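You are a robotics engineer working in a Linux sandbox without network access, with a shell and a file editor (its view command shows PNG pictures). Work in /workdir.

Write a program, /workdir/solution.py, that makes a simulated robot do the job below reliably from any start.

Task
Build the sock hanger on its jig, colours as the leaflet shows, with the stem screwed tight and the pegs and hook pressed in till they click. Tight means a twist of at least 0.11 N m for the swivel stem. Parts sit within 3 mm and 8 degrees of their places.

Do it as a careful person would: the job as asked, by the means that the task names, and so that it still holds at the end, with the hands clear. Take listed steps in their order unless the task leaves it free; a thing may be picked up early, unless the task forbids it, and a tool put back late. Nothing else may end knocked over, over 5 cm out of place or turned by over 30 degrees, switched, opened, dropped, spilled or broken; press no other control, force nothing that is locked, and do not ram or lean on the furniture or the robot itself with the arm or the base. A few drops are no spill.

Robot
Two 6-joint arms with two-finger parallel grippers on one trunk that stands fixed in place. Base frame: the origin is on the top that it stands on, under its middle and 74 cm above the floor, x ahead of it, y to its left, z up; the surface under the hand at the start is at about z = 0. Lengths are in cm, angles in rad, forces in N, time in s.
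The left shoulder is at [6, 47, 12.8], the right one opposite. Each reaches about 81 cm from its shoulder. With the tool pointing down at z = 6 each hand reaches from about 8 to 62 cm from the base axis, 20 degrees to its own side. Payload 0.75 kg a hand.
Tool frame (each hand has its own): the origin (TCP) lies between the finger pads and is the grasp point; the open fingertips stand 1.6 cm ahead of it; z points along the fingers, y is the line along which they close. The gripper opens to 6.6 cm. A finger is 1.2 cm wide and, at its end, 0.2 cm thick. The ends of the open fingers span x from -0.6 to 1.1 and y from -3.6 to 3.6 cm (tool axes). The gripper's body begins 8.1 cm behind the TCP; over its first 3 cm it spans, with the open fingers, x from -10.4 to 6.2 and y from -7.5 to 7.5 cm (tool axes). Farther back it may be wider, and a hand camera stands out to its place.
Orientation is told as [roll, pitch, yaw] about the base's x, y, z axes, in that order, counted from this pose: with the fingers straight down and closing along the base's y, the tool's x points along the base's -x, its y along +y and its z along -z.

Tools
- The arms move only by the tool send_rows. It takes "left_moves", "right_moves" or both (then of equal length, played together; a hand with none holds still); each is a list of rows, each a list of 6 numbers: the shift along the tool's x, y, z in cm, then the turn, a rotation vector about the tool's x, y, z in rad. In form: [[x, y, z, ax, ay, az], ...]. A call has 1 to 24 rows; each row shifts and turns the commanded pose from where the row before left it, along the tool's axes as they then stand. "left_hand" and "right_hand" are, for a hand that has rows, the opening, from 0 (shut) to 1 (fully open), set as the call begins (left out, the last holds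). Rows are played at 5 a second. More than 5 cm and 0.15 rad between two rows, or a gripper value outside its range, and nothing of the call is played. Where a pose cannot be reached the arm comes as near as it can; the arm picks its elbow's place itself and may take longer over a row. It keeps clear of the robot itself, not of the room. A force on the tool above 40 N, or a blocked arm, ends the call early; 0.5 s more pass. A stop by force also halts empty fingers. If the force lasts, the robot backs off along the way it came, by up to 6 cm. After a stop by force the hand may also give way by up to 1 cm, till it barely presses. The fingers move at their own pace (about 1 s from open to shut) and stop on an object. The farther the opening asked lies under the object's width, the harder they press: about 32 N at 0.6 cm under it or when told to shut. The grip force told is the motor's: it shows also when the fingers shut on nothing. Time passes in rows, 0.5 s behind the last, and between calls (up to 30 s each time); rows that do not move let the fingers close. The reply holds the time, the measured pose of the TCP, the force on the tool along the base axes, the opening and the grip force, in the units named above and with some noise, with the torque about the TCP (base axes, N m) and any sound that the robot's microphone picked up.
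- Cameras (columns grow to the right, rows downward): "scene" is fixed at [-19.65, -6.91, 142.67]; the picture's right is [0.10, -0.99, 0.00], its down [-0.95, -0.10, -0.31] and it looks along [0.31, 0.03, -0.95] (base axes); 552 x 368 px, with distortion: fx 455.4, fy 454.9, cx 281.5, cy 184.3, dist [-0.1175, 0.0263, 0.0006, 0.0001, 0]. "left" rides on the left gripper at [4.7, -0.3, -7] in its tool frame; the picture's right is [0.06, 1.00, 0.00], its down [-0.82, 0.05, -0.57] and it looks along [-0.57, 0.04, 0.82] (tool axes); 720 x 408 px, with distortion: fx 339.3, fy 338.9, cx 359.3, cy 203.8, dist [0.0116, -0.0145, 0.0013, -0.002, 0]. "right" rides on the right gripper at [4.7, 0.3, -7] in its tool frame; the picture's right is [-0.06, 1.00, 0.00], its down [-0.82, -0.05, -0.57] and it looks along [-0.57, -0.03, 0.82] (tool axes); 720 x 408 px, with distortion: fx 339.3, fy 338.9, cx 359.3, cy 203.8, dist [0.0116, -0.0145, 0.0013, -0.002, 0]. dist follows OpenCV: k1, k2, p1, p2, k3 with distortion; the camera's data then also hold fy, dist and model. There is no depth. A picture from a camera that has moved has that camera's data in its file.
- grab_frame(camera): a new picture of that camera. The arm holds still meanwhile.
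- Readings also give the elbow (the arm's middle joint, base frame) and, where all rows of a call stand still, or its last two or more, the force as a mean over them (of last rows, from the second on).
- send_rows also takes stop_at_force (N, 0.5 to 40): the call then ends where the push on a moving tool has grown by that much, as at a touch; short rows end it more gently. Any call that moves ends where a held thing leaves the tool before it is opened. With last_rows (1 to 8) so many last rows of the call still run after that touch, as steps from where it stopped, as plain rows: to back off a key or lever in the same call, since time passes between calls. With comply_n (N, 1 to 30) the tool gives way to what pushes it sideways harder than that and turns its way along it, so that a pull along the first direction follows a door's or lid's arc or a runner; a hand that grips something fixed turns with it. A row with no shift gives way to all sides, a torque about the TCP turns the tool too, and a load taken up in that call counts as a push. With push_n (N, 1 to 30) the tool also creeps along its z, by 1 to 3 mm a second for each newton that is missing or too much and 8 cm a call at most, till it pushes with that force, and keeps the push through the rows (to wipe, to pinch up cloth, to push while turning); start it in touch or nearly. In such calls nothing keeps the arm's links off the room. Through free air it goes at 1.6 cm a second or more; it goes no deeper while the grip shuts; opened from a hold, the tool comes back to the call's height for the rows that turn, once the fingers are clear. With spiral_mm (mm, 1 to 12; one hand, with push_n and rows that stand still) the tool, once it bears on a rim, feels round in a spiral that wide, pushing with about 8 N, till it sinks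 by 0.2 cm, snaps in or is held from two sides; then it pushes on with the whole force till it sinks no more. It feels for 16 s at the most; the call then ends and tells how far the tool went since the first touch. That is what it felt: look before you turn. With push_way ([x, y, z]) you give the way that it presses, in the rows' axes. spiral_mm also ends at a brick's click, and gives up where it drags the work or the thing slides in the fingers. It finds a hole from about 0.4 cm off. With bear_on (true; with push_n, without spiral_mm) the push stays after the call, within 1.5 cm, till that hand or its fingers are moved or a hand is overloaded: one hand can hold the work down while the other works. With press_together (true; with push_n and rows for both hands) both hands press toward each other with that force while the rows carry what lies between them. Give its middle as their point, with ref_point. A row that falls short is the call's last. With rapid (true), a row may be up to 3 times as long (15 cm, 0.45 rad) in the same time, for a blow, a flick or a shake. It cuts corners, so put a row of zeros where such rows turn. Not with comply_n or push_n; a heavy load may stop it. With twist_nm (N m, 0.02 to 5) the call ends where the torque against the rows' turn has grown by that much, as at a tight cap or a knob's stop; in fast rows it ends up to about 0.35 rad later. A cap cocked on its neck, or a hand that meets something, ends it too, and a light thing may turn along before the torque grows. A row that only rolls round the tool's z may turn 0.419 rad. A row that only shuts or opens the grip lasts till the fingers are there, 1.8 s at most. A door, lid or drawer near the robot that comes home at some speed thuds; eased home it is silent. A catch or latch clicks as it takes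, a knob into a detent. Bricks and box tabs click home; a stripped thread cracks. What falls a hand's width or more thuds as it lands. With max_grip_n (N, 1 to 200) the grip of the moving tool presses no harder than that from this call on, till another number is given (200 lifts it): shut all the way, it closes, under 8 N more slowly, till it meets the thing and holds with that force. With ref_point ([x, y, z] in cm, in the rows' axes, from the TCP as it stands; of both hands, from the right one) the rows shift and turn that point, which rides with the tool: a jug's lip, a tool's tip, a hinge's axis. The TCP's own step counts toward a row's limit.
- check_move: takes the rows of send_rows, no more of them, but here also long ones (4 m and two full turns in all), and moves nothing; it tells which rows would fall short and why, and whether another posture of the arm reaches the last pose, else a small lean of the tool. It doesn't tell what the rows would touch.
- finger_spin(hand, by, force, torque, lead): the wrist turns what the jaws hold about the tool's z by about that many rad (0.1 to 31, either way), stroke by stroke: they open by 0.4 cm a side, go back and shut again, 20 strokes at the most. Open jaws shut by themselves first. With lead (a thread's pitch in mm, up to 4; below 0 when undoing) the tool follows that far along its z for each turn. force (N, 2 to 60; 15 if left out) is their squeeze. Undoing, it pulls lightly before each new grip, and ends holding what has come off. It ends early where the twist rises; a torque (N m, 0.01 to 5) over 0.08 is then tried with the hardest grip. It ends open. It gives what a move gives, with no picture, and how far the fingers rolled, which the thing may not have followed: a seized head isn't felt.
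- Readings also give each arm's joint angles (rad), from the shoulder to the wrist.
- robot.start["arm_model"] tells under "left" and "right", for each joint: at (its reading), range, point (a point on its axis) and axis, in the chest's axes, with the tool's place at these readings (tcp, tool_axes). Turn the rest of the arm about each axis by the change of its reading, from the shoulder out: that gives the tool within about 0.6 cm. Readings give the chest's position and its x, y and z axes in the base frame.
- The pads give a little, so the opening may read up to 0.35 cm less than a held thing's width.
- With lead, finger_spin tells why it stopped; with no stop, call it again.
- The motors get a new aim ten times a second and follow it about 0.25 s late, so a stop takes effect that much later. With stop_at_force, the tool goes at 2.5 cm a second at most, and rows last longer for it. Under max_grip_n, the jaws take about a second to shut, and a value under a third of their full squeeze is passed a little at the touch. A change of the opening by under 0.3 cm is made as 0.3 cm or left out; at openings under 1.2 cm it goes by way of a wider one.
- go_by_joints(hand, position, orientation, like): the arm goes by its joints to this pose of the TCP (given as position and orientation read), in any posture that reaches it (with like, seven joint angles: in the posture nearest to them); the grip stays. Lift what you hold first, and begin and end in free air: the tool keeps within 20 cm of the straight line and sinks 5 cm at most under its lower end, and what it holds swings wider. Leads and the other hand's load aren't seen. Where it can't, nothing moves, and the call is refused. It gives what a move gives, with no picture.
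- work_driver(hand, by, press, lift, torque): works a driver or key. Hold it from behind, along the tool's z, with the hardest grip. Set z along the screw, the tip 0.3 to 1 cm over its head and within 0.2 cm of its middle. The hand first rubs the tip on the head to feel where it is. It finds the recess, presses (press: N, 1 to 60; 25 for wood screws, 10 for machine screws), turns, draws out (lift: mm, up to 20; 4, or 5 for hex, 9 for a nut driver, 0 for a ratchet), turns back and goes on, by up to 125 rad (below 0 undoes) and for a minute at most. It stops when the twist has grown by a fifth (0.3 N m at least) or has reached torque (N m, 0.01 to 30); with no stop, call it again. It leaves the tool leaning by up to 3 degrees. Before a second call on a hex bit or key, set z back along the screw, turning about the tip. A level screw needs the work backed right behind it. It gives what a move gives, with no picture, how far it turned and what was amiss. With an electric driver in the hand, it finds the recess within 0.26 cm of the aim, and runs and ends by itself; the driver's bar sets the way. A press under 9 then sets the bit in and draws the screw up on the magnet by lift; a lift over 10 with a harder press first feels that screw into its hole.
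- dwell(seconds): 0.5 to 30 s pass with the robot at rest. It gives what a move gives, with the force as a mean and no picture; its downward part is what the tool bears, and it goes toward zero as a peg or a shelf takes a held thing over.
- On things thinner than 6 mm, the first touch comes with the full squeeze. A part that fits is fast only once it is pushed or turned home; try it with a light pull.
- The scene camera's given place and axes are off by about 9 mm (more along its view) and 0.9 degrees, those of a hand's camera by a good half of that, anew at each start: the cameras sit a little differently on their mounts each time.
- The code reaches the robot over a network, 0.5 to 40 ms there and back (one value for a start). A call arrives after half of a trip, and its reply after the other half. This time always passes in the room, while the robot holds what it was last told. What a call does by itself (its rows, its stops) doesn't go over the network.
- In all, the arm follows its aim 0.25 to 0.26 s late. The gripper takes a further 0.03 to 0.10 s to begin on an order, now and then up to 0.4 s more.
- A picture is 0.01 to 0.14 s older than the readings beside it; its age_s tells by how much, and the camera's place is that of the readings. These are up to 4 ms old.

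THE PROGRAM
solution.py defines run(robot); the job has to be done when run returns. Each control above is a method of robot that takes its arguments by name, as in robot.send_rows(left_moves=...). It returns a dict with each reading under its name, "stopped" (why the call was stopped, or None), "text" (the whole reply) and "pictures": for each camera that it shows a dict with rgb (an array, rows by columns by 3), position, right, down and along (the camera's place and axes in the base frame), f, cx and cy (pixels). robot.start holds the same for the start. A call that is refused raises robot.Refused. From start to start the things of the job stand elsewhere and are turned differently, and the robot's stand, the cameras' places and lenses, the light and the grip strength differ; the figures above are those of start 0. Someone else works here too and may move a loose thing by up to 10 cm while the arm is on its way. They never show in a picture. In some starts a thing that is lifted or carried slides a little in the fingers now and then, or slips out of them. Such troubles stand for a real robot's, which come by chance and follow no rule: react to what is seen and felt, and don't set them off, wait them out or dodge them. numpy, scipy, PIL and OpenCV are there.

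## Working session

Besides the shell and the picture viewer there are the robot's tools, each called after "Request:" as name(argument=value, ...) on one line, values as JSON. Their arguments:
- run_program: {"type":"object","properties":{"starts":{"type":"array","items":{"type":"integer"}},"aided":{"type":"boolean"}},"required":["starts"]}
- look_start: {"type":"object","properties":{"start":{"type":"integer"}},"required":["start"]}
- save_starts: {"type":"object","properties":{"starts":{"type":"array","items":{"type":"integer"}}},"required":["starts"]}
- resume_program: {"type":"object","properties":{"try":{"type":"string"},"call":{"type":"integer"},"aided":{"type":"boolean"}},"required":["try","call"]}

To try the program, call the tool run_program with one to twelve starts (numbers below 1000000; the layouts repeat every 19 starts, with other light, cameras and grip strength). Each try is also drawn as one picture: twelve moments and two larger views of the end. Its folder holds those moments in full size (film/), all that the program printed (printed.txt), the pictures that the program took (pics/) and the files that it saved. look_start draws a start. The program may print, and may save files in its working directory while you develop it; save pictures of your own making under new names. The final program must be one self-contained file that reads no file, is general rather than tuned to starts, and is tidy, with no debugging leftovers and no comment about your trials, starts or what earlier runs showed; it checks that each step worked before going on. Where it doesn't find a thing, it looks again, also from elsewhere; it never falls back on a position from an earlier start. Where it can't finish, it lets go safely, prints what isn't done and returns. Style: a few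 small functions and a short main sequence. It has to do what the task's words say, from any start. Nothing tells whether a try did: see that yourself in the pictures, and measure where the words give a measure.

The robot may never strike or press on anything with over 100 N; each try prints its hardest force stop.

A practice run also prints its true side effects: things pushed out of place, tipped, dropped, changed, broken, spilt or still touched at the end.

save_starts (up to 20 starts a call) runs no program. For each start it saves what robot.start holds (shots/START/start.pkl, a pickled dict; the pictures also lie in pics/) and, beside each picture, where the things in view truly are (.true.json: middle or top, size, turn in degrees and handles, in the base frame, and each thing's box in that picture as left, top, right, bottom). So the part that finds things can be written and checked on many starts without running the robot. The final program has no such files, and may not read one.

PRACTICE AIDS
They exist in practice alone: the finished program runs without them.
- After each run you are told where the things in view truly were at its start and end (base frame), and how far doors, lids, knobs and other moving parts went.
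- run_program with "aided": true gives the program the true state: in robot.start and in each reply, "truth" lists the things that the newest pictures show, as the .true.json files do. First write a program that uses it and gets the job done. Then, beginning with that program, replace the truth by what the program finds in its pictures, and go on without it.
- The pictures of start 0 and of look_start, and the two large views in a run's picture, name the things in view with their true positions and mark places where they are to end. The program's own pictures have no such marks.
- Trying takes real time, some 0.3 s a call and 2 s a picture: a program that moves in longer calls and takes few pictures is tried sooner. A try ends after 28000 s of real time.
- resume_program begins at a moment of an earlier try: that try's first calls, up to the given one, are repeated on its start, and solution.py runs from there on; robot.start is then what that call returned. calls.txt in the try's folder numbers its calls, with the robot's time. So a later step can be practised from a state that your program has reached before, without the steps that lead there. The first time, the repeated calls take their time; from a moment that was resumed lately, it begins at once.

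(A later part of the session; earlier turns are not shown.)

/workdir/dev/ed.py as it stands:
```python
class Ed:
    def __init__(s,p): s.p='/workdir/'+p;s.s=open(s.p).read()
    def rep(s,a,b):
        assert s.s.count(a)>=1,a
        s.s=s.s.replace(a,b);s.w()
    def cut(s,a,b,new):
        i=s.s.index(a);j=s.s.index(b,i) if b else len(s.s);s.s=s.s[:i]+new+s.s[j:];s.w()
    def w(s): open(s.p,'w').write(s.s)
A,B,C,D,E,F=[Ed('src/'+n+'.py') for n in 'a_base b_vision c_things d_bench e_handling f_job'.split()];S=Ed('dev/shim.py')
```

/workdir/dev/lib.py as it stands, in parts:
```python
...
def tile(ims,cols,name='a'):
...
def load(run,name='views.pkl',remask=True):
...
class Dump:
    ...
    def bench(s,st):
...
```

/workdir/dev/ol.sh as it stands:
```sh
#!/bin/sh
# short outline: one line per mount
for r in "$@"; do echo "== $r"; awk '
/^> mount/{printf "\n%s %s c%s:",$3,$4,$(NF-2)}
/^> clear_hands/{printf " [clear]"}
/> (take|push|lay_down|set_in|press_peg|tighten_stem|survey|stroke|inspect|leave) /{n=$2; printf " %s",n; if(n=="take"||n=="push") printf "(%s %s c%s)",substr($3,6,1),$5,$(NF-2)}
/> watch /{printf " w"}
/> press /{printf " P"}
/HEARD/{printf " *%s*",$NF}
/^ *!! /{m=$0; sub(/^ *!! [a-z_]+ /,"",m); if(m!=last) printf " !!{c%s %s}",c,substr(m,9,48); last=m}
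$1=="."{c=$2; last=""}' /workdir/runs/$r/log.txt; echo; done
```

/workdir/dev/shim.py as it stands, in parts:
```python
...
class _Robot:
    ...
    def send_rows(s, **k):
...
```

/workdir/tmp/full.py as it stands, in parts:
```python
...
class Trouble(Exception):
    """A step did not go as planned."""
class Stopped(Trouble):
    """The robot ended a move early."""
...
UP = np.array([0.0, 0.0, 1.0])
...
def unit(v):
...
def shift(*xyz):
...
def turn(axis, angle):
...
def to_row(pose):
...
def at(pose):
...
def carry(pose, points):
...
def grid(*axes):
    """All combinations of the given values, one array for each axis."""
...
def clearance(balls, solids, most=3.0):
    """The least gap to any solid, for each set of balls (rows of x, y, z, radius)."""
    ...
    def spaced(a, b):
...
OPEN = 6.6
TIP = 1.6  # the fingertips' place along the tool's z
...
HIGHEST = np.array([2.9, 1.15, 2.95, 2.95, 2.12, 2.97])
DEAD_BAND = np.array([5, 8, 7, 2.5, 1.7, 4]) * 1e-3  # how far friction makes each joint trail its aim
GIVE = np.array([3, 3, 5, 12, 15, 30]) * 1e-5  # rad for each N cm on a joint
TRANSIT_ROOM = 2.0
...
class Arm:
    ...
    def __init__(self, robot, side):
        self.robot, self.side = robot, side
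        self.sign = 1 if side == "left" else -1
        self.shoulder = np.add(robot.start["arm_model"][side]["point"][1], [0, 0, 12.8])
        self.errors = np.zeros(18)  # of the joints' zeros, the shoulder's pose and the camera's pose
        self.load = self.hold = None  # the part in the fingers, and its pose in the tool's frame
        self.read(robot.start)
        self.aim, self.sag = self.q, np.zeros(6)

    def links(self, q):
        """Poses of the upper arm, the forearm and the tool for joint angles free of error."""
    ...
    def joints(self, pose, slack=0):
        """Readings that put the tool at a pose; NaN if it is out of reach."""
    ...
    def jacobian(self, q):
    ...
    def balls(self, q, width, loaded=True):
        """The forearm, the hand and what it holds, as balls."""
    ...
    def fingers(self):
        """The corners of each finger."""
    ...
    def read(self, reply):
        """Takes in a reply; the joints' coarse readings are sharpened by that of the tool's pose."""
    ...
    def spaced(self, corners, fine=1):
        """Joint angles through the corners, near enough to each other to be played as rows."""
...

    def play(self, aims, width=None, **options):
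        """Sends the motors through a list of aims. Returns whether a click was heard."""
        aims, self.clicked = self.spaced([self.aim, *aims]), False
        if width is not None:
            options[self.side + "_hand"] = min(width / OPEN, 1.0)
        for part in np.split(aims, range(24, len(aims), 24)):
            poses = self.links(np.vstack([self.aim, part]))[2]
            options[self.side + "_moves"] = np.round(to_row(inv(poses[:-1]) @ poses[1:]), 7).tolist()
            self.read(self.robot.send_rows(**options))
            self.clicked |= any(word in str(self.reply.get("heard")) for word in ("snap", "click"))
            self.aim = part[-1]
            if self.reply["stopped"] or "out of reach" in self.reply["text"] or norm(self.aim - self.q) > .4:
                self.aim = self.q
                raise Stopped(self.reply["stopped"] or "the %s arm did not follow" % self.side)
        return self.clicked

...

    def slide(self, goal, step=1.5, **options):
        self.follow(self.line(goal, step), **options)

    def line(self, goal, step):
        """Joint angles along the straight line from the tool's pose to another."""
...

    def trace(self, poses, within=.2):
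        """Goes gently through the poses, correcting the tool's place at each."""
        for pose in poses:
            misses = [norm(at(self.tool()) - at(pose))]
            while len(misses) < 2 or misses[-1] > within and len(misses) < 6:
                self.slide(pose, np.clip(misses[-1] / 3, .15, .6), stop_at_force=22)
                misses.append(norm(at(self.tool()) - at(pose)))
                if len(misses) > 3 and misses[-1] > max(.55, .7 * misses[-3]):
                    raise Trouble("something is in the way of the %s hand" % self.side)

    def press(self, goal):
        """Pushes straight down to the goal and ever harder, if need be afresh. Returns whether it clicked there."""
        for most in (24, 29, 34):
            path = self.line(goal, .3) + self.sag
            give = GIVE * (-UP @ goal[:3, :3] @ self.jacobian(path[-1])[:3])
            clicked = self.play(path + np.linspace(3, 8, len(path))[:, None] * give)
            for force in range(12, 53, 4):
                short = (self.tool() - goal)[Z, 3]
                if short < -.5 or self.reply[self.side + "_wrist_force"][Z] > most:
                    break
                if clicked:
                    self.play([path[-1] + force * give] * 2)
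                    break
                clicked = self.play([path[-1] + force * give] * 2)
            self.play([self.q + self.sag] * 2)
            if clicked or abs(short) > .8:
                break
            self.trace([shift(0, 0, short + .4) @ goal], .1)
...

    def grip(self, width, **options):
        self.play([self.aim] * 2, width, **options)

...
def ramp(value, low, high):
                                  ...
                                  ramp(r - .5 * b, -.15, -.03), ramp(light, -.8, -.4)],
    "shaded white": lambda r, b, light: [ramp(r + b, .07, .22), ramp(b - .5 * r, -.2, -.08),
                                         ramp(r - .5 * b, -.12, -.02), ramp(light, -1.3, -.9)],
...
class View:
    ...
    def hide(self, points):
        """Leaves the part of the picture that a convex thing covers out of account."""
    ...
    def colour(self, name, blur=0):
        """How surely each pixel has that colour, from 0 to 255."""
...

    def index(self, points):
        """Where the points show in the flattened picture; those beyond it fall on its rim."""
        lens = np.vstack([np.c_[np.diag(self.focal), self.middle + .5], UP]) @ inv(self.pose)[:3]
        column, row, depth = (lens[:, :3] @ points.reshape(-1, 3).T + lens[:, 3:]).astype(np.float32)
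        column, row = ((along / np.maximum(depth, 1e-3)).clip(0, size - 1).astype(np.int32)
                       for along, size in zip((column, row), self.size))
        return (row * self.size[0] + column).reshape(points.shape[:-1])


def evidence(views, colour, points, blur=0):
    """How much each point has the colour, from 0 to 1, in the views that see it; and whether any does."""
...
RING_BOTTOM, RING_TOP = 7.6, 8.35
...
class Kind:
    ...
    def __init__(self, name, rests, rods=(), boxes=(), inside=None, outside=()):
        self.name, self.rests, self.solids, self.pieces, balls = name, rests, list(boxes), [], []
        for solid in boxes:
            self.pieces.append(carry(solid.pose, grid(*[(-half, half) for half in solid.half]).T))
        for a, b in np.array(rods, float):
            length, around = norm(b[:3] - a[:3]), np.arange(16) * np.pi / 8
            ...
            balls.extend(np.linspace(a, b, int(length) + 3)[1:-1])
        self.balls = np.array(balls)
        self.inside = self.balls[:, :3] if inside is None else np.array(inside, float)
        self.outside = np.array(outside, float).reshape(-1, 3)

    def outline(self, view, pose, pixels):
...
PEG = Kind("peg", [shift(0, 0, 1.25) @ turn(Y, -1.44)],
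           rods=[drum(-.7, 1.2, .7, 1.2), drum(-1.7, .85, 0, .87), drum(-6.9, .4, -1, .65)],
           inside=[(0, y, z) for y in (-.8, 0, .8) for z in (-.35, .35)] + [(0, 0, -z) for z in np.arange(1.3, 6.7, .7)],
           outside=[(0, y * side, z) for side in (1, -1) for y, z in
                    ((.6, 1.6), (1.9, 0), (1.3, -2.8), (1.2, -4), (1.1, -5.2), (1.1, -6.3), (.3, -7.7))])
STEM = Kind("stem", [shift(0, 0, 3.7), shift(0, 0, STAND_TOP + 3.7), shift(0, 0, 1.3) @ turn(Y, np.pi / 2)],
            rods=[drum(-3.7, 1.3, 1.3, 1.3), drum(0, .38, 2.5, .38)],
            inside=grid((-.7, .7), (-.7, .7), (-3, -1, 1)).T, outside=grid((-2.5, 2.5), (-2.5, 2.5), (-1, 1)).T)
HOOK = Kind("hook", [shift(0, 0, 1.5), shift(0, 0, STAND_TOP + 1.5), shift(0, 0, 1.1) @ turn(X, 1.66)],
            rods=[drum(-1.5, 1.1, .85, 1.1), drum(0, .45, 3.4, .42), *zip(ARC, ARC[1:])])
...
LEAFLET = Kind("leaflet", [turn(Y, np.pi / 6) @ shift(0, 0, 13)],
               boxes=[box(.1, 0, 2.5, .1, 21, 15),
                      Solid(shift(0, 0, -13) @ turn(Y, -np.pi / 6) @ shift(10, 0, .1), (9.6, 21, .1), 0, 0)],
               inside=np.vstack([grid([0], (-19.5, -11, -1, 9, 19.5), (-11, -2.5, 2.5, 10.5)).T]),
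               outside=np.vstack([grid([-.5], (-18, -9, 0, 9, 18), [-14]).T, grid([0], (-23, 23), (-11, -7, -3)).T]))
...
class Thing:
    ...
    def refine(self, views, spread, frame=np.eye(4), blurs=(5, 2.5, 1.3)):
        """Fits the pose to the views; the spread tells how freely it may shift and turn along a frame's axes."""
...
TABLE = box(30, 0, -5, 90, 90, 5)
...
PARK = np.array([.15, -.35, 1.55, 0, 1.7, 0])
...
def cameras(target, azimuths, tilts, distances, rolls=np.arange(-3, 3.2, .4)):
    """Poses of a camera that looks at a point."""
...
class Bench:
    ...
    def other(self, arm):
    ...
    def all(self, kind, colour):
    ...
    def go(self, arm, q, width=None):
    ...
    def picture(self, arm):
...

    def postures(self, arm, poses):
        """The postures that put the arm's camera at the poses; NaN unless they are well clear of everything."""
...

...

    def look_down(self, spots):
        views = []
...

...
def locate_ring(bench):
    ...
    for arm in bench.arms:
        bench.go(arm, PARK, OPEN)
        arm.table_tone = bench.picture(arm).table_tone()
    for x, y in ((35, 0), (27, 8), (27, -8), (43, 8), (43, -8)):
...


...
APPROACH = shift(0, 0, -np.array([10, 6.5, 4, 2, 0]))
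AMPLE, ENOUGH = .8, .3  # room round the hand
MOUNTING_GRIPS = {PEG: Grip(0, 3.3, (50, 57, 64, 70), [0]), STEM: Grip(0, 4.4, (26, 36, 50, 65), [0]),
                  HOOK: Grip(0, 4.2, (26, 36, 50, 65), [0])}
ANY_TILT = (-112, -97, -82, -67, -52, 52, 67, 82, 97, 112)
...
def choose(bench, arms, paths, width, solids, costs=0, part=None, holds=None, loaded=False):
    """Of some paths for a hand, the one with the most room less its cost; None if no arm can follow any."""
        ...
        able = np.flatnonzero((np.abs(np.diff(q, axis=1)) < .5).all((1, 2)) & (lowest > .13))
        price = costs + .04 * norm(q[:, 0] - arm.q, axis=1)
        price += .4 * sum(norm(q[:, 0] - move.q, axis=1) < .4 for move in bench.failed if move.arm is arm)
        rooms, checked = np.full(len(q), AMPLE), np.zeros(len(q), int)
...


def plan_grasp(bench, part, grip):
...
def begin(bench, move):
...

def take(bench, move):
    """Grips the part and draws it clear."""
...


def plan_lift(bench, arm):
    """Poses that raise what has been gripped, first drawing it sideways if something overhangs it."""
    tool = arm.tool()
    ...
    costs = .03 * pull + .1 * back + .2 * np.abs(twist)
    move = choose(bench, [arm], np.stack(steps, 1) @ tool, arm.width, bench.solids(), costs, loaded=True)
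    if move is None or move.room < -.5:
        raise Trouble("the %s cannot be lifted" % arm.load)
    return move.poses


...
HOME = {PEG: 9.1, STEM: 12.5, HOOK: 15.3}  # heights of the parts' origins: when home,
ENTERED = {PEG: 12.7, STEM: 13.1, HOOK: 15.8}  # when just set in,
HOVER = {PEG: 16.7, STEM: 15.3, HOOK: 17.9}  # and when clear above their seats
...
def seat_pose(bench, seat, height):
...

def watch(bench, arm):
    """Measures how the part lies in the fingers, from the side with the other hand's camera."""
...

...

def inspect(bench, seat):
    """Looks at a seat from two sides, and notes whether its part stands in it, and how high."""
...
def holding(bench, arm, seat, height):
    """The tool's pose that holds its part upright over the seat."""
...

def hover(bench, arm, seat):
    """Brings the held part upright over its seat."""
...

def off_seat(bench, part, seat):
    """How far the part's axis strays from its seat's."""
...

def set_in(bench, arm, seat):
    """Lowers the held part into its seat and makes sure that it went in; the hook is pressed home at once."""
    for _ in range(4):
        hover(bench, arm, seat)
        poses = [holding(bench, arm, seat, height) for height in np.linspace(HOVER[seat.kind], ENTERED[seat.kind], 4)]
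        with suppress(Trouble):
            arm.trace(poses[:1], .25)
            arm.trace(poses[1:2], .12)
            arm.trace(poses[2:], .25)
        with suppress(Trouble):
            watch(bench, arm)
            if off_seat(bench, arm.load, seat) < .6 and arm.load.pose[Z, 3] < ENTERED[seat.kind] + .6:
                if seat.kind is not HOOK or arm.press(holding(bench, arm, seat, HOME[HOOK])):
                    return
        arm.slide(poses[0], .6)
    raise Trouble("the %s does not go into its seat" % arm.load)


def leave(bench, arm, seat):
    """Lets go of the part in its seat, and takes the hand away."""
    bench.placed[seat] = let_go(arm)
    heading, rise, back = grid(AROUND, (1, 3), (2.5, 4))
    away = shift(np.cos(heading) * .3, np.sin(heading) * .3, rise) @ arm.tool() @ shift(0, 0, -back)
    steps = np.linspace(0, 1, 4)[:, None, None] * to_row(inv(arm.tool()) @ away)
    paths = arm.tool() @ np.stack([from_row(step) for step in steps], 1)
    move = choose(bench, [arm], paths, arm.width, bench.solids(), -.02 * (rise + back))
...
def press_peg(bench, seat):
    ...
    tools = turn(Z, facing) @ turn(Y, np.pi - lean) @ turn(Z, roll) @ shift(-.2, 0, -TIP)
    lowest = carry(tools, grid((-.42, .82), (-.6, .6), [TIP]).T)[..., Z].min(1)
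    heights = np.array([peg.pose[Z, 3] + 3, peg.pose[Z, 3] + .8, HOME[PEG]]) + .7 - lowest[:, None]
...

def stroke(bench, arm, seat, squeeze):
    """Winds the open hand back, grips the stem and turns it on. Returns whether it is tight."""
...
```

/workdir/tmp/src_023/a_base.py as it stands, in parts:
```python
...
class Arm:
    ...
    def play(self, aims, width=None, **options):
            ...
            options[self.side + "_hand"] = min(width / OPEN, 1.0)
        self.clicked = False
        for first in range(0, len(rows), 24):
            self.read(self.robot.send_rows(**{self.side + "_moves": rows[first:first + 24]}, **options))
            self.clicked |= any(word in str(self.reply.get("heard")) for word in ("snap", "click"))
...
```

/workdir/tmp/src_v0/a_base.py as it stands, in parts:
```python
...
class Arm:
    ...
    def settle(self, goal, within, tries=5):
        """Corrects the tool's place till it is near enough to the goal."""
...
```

View /workdir/tmp/a.png

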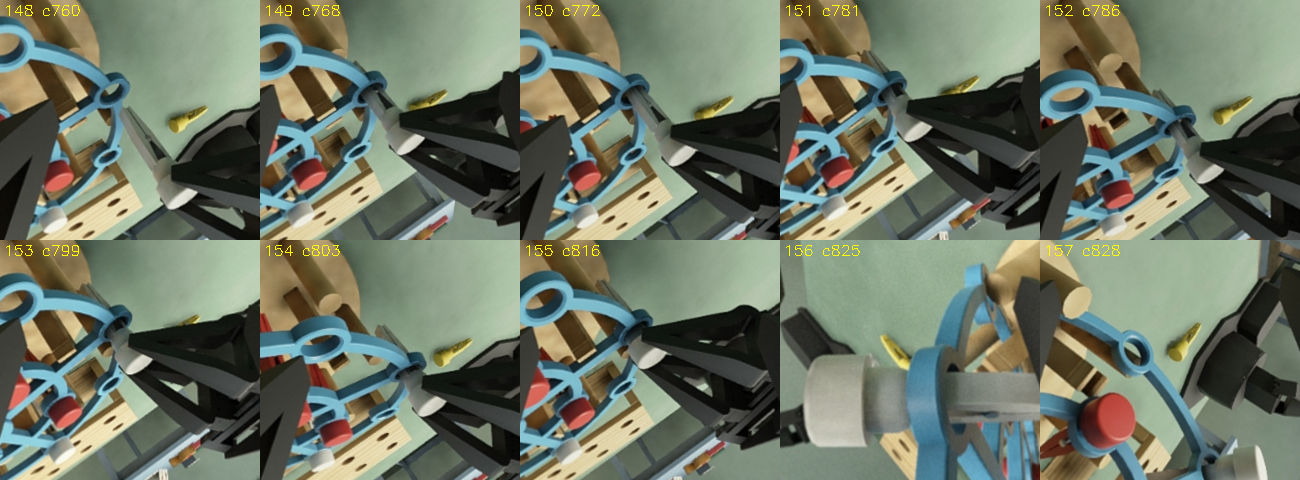

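```bash
cd /workdir; export OMP_NUM_THREADS=1
python - <<'E'
exec(open('dev/ed.py').read())
A.rep('''DEAD_BAND = np.array([5, 8, 7, 2.5, 1.7, 4]) * 1e-3  # how far friction makes each joint trail its aim
''','''DEAD_BAND = np.array([4, 3, 6, 2.5, 2, 3.5]) * 1e-3  # how far friction makes each joint trail its aim,
BAND_BY_REACH = np.array([0, .19, 0, 0, 0, 0]) * 1e-3  # and how much more for each cm that the arm reaches out
''')
A.rep('''        self.read(robot.start)
''','''        self.clicked = False
        self.read(robot.start)
''')
A.cut('    def play(','    def slide(','''    def settle(self):
        """Tells the robot outright to stay where it is, so that its aim is known exactly."""
        told = (self.reply[self.side + name] for name in ("_position", "_orientation", "_joint angles"))
        self.aim = self.q
        self.read(self.robot.go_by_joints(hand=self.side, **dict(zip(("position", "orientation", "like"), told))))

    def play(self, aims, width=None, **options):
        """Sends the motors through a list of aims, and listens for a click."""
        aims = self.spaced([self.aim, *aims])
        if width is not None:
            options[self.side + "_hand"] = min(width / OPEN, 1.0)
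        for part in np.split(aims, range(24, len(aims), 24)):
            poses = self.links(np.vstack([self.aim, part]))[2]
            options[self.side + "_moves"] = np.round(to_row(inv(poses[:-1]) @ poses[1:]), 7).tolist()
            self.read(self.robot.send_rows(**options))
            self.clicked |= any(word in str(self.reply.get("heard")) for word in ("snap", "click"))
            self.aim = part[-1]
            if self.reply["stopped"] or "out of reach" in self.reply["text"] or norm(self.aim - self.q) > .4:
                self.aim = self.q
                raise Stopped(self.reply["stopped"] or "the %s arm did not follow" % self.side)

    def follow(self, path, **options):
        """Moves the joints along a path, aiming beyond it by their sag and their friction; and learns the sag."""
        _, elbow, tool = self.links(path[-1])
        band = DEAD_BAND + BAND_BY_REACH * norm((at(elbow + tool) / 2 - self.shoulder)[:2])
        gone, way, aims = norm((path[-1] - self.q)[:5]), np.zeros(6), []
        for before, q in zip([self.q, *path], path):
            way = np.clip(way + (q - before) / .004, -1, 1)
            aims.append(q + self.sag + band * way)
        self.play([*aims, aims[-1]], **options)
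        if norm(self.reply[self.side + "_wrist_force"]) < 14:
            miss = path[-1] - self.q
            self.sag = self.sag + miss * min(.45 + gone, 1, (.012 + .05 * gone) / np.abs(miss).max())

''')
A.cut('    def trace(','    def grip(','''    def trace(self, poses, within=.2):
        """Goes gently through the poses, correcting the tool's place at each."""
        for pose in poses:
            misses = [at(self.tool() - pose)]
            while len(misses) < 2 or norm(misses[-1] * [1, 1, .7]) > within and len(misses) < 6:
                self.slide(pose, np.clip(norm(misses[-1]) / 3, .15, .6), stop_at_force=22)
                misses.append(at(self.tool() - pose))
                if len(misses) > 3 and min(misses[-2:] @ unit(misses[-3])) > max(.5, .7 * norm(misses[-3])):
                    raise Trouble("something is in the way of the %s hand" % self.side)

    def press(self, goal):
        """Pushes straight down to the goal ever harder, eases off, and if nothing clicked tries afresh."""
        for most in (23, 26, 29):
            path = self.line(goal, .3) + self.sag
            give = GIVE * (-UP @ goal[:3, :3] @ self.jacobian(path[-1])[:3])
            self.play(path + np.linspace(3, 8, len(path))[:, None] * give)
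            for force in range(12, 53, 4):
                short = (self.tool() - goal)[Z, 3]
                if self.clicked or short < -.5 or self.reply[self.side + "_wrist_force"][Z] > most:
                    break
                self.play([path[-1] + force * give] * 2)
            self.play([self.q + self.sag] * 3)
            if self.clicked or abs(short) > .8:
                return
            self.trace([shift(0, 0, short + .5) @ goal], .1)

''')
B.rep('''    def index(self, points):''','''    def keep_new(self, name, backdrop):
        """Keeps of a colour only what differs from an earlier view from the same place, soft shadows apart."""
        now, before = (np.log(cv2.GaussianBlur(view.rgb + np.float32(15), (0, 0), 1)) for view in (self, backdrop))
        change = (128 + 100 * (now - before)).clip(0, 255).astype(np.uint8)
        change = cv2.absdiff(change, cv2.medianBlur(change, 81)).max(-1)
        self.maps[name] = (self.colour(name.replace("white", "grey")) * ramp(change, 7., 20.)).astype(np.uint8)

    def index(self, points):''')
B.cut('    "shaded white"','    "wood"','''    "grey": lambda r, b, light: [ramp(np.abs(r - b), .4, .25), ramp(light, -1.9, -1.5)],
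''')
D.cut('    def postures','    def look_down','''    def postures(self, arm, poses, also=()):
        """The postures that put the arm's camera at the poses; NaN unless they are well clear of everything."""
        q, solids = arm.joints(poses @ inv(arm.mount)), [TABLE, *self.solids(), *self.other(arm).solids(), *also]
        able = np.flatnonzero(np.isfinite(q[:, 0]))
        q[able[clearance(arm.balls(q[able], OPEN), solids) < 2.5]] = np.nan
        return q

    def look(self, arm, poses, costs=0, also=()):
        """A view from the best of some camera poses, in a list that is empty if none can be reached."""
        q = self.postures(arm, poses, also)
        costs = costs + .1 * norm(q - arm.q, axis=1)
        if np.isnan(costs).all():
            return []
        self.go(arm, q[np.nanargmin(costs)], OPEN)
        return [self.picture(arm)]

    def look_across(self, arm, part, sides, holder=(), costs=0):
        """A view from one of some sides on a part above the ring, with nothing before it nor the leaflet behind."""
        points = carry(part.pose, part.kind.balls[[0, len(part.kind.balls) // 2, -1], :3])
        points[:, Z] = np.maximum(points[:, Z], RING_TOP + 1)
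        poses = cameras(points.mean(0), sides, (.85, 1, 1.15), (18, 22, 27))

        def blocked(solids, shares):
            spots = np.linspace(*shares, 12)[:, None] * (at(poses)[:, None, None] - points[:, None]) + points[:, None]
            return np.mean(clearance(np.insert(spots, 3, 0, -1), solids) < 0, 1)
        costs = np.repeat(costs + 0 * sides, len(poses) // len(sides))
        costs += 3 * blocked([*self.solids([part]), *(solid._replace(pad=.3) for solid in holder[3:6])], (.1, .9))
        costs += blocked(self.all(LEAFLET, "white")[0].solids(2.5), (0, -1.8))
        return self.look(arm, poses, costs + .03 * norm(at(poses) - points[0], axis=1) + .5 * poses[:, Z, Z] ** 2, holder)

''')
D.rep('''        bench.go(arm, PARK, OPEN)
''','''        arm.settle()
        bench.go(arm, PARK, OPEN)
''')
E.rep('''        price = costs + .04 * norm(q[:, 0] - arm.q, axis=1)
''','''        price = costs + .04 * norm(q[:, 0] - arm.q, axis=1) + 1.2 * np.maximum(BENT - q[..., 2].min(1), 0)
''')
E.rep('''AMPLE, ENOUGH = .8, .3  # room round the hand
''','''AMPLE, ENOUGH = .8, .3  # room round the hand
BENT = 1.05  # an arm whose elbow is straighter than this is hard to steer
''')
F.cut('ENTERED = ','TIGHT','''ENTERED = {PEG: 12.7, STEM: 13.1, HOOK: 15.8}  # when set in far enough to be let go,
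DIPPED = {PEG: 14.2, STEM: 13.3, HOOK: 16.0}  # when in but not yet caught,
HOVER = {PEG: 16.7, STEM: 15.3, HOOK: 17.9}  # and when clear above their seats
''')
F.cut('def watch','def inspect','''def watch(bench, arm, backdrop):
    """Measures with the other hand's camera how the part lies in the fingers, where it can only slide and swing."""
    part, tool, view = arm.load, arm.tool(), bench.picture(backdrop.arm)
    view.keep_new(part.colour, backdrop)
    view.fill_gaps(part.colour)
    for points in arm.fingers():
        view.hide(points)
    x, z, swing = grid(*[np.arange(-1.2, 1.3, .15)] * 2, np.arange(-1.2, 1.25, .05))
    poses = tool @ shift(at(arm.hold)) @ shift(x, 0, z) @ turn(Y, swing) @ shift(-at(arm.hold)) @ arm.hold
    shade, seen = evidence([view], part.colour, carry(poses, part.kind.body))
    part.pose = poses[np.argmax((shade - .5 * seen).mean(1) - .02 * np.hypot(x, z) - .03 * np.abs(swing))]
    part.refine([view], (.3, 0, .3, 0, .1, 0), tool, (2.5, 1.3))
    shade, seen = evidence([view], part.colour, carry(part.pose, part.kind.body))
    if shade.sum() < .55 * seen.sum() or seen.mean() < .1:
        raise Trouble("the %s is not seen in the fingers" % part)
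    arm.hold = inv(tool) @ part.pose


''')
B.rep('''    def index(self, points):''','''    def fill_gaps(self, name):
        """Fills in narrow gaps in a colour, as that between a peg's legs."""
        self.maps[name] = cv2.morphologyEx(self.colour(name), cv2.MORPH_CLOSE, np.ones((9, 9)))

    def index(self, points):''')
C.rep('''        self.balls = np.array(balls)
''','''        self.balls = np.array(balls)
        around = at(turn(Z, np.arange(6) * np.pi / 3) @ shift(.6, 0, 0))
        self.body = np.array([ball[:3] + ball[3] * way for ball in balls for way in around])
''')
F.cut('def hover','def off_seat','''def come_near(bench, arm, seat):
    """Brings the held part near its seat, and the other hand's camera to the side. Returns that camera's view."""
    heights = np.array([HOVER[seat.kind], ENTERED[seat.kind]])
    paths = seat_pose(bench, seat, heights) @ turn(Z, np.arange(0, 6.2, np.pi / 18))[:, None] @ inv(arm.hold)
    paths = np.concatenate([shift(0, 0, 3) @ paths[:, :1] @ shift(0, 0, -6), paths], 1)
    move = choose(bench, [arm], paths, 4.4, bench.solids(), loaded=True)
    if move is None or move.room < ENOUGH:
        raise Trouble("the %s cannot be brought to its seat as it is held" % arm.load)
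    begin(bench, move._replace(width=None))
    tool, askew = move.poses[1], np.tile(np.arange(-1.2, 1.3, .2), 2)
    sides = np.arctan2(tool[Y, Y], tool[X, Y]) + np.repeat([0, np.pi], len(askew) // 2) + askew
    arm.load.pose = tool @ arm.hold
    for view in bench.look_across(bench.other(arm), arm.load, sides, arm.solids(arm.joints(tool)), askew ** 2):
        arm.trace([tool], .3)
        return view
    raise Trouble("the %s cannot be looked at" % arm.load)


''')
F.cut('def set_in','def leave','''def set_in(bench, arm, seat):
    """Sets the held part into its seat. It must be seen to be in before it catches, for then it would lift the ring."""
    part = arm.load
    for _ in range(4):
        backdrop = come_near(bench, arm, seat)
        watch(bench, arm, backdrop)
        if part.pose[Z, Z] < .97:
            continue
        poses = [holding(bench, arm, seat, height) for height in np.linspace(HOVER[seat.kind], DIPPED[seat.kind], 3)]
        with suppress(Trouble):
            arm.trace(poses[:1], .2)
            arm.trace(poses[1:], .15)
        with suppress(Trouble):
            watch(bench, arm, backdrop)
            if off_seat(bench, part, seat) < .6 and part.pose[Z, 3] < DIPPED[seat.kind] + .6:
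                break
        arm.slide(poses[0], .6)
    else:
        raise Trouble("the %s does not go into its seat" % part)
    with suppress(Trouble):
        arm.trace([shift(0, 0, ENTERED[seat.kind] - DIPPED[seat.kind]) @ poses[-1]], .25)
    leave(bench, arm, seat)


''')
F.cut('    lowest = carry(tools, grid','def stroke','''    corners = carry(tools, grid((-.42, .82), (-.6, .6), [TIP]).T)
    weights = np.exp(-corners[..., 2:] / .05)
    tools = shift(-(weights * corners).sum(1) / weights.sum(1)) @ tools  # with the place that touches at the origin
    heights = np.array([peg.pose[Z, 3] + 3, peg.pose[Z, 3] + .8, HOME[PEG]]) + .7
    move = choose(bench, bench.arms, seat_pose(bench, seat, heights) @ tools[:, None], .8, bench.solids([peg]), 2 * lean)
    if move is None or move.room < ENOUGH:
        raise Trouble("the %s cannot be reached from above" % peg)
    begin(bench, move)
    move.arm.trace(move.poses[1:2], .15)
    try:
        move.arm.press(move.poses[2])
    finally:
        move.arm.slide(move.poses[0])


def press_hook(bench, seat):
    """Grips the hook where it stands on the stem, and presses it home."""
    hook = bench.placed[seat]
    move = plan_grasp(bench, hook, MOUNTING_GRIPS[HOOK])
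    if move is None or move.room < ENOUGH:
        raise Trouble("the hook cannot be reached on the stem")
    arm = move.arm
    begin(bench, move)
    close_on(move)
    try:
        arm.press(holding(bench, arm, seat, HOME[HOOK]))
    finally:
        leave(bench, arm, seat)


''')
E.cut('def take(','def plan_lift','''def close_on(move):
    """Goes in from the start of a move and grips its part."""
    arm = move.arm
    try:
        arm.trace(move.poses[1:3], .3)
        arm.trace(move.poses[3:], .15)
        arm.grip(0)
        if arm.width < .3:
            raise Trouble("the fingers missed the %s" % move.part)
    except Trouble:
        back_out(move)
        raise
    arm.load, arm.hold = move.part, move.hold


def back_out(move):
    move.arm.load = None
    move.arm.grip(move.width)
    move.arm.slide(move.poses[0])


def take(bench, move):
    """Grips the part and draws it clear."""
    close_on(move)
    bench.loose.remove(move.part)
    way_out = plan_lift(bench, move.arm)
    if way_out is None or way_out.room < -.5:
        back_out(move)
        raise Trouble("the %s cannot be lifted" % move.part)
    move.arm.trace(way_out.poses[[2, 4]], .45)
    move.arm.slide(way_out.poses[-1])


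''')
E.rep('''    """Poses that raise what has been gripped,''','''    """A move that raises what has been gripped,''')
E.rep('''    move = choose(bench, [arm], np.stack(steps, 1) @ tool, arm.width, bench.solids(), costs, loaded=True)
    if move is None or move.room < -.5:
        raise Trouble("the %s cannot be lifted" % arm.load)
    return move.poses
''','''    paths = np.stack(steps, 1) @ tool
    return choose(bench, [arm], paths, arm.width, bench.solids(), costs, loaded=range(1, len(steps)))
''')
E
grep -n "loaded" src/*.py
```

```text
src/a_base.py:186:    def balls(self, q, width, loaded=True):
src/a_base.py:190:        if self.load and loaded:
src/e_handling.py:21:def choose(bench, arms, paths, width, solids, costs=0, part=None, holds=None, loaded=False):
src/e_handling.py:23:    shape, moves, steps = hand(width), [], paths.shape[1] - loaded
src/e_handling.py:40:            balls = arm.balls(q[top, -checked[top]], width, loaded)
src/e_handling.py:158:    return choose(bench, [arm], paths, arm.width, bench.solids(), costs, loaded=range(1, len(steps)))
src/f_job.py:85:    move = choose(bench, [arm], paths, 4.4, bench.solids(), loaded=True)
```

```bash
cd /workdir; grep -hE '^ *(match|< inspect|> inspect)' runs/029*/log.txt | grep -B1 -A0 '< inspect' | grep -v '^--' | paste - - | sed 's/  */ /g' | cut -c1-150
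```

```text
 match white peg 0.09 seen 1.00	 < inspect EMPTY cpu 0.6
 match white peg 0.07 seen 1.00	 < inspect EMPTY cpu 0.6
 match white peg 0.66 seen 1.00	 < inspect white peg@[42.55 0.11 9.49][-0.04 0.14 0.99] TRUE-EST [-0.06 0.03 -0.32] tilt 6/9 cpu 0.7
 match white peg 0.08 seen 1.00	 < inspect EMPTY cpu 0.9
 match white peg -0.00 seen 1.00	 < inspect EMPTY cpu 0.7
 match white peg 0.23 seen 1.00	 < inspect EMPTY cpu 0.8
 match red peg 0.00 seen 1.00	 < inspect EMPTY cpu 0.7
 match red peg 0.81 seen 1.00	 < inspect red peg@[40.73 0.55 9.11][-0.06 0.01 1. ] TRUE-EST [-0.19 0.04 -0.02] tilt 1/4 cpu 0.8
 match red peg 0.82 seen 1.00	 < inspect red peg@[40.73 0.55 9.08][-0.04 0.01 1. ] TRUE-EST [-0.13 0.02 0.02] tilt 1/3 cpu 0.6
 match red peg 0.79 seen 1.00	 < inspect red peg@[40.68 0.59 9.08][-0.06 0.01 1. ] TRUE-EST [-0.13 -0.01 0.01] tilt 2/4 cpu 0.7
 match red peg 0.82 seen 1.00	 < inspect red peg@[40.68 0.49 9.1 ][-0.05 0.01 1. ] TRUE-EST [-0.09 0.08 -0. ] tilt 1/3 cpu 0.7
 match white peg 0.12 seen 1.00	 < inspect EMPTY cpu 0.6
 match white peg 0.03 seen 1.00	 < inspect EMPTY cpu 0.6
 match white peg 0.63 seen 1.00	 < inspect white peg@[47.15 -4.64 9.45][-0. 0.04 1. ] TRUE-EST [ 0.11 0.36 -0.15] tilt 9/2 cpu 0.7
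 match white peg 0.17 seen 1.00	 < inspect EMPTY cpu 0.6
 match white peg 0.21 seen 1.00	 < inspect EMPTY cpu 0.6
 match yellow peg 0.65 seen 1.00	 < inspect yellow peg@[43.8 3.32 10.93][-0.03 -0.04 1. ] TRUE-EST [-0.07 -0.16 0.07] tilt 1/3 cpu 0.6
 match yellow peg 0.74 seen 1.00	 < inspect yellow peg@[43.79 3.29 10.89][-0.03 -0.03 1. ] TRUE-EST [-0.03 -0.1 0.11] tilt 1/2 cpu 0.5
 match yellow peg 0.76 seen 1.00	 < inspect yellow peg@[43.8 3.29 10.89][-0.03 -0.03 1. ] TRUE-EST [-0.05 -0.09 0.11] tilt 1/2 cpu 0.7
 match yellow peg 0.71 seen 1.00	 < inspect yellow peg@[43.78 3.37 9.23][-0.05 0.06 1. ] TRUE-EST [-0.09 -0.07 -0.04] tilt 5/5 cpu 0.5
 match white peg 0.55 seen 1.00	 < inspect white peg@[42.43 0.09 9.46][0.01 0.11 0.99] TRUE-EST [ 0.16 0.17 -0.38] tilt 1/6 cpu 0.6
 match white peg 0.57 seen 1.00	 < inspect white peg@[42.36 0.21 9.44][0.03 0.07 1. ] TRUE-EST [ 0.2 -0.07 -0.35] tilt 0/5 cpu 0.7
 match white peg 0.50 seen 1.00	 < inspect white peg@[42.42 0.16 9.44][0.05 0.11 0.99] TRUE-EST [ 0.19 0.1 -0.36] tilt 0/7 cpu 0.7
 match white peg 0.61 seen 1.00	 < inspect white peg@[42.35 -0.02 9.48][ 0.05 -0.01 1. ] TRUE-EST [ 0.25 -0.09 -0.39] tilt 1/3 cpu 0.6
```

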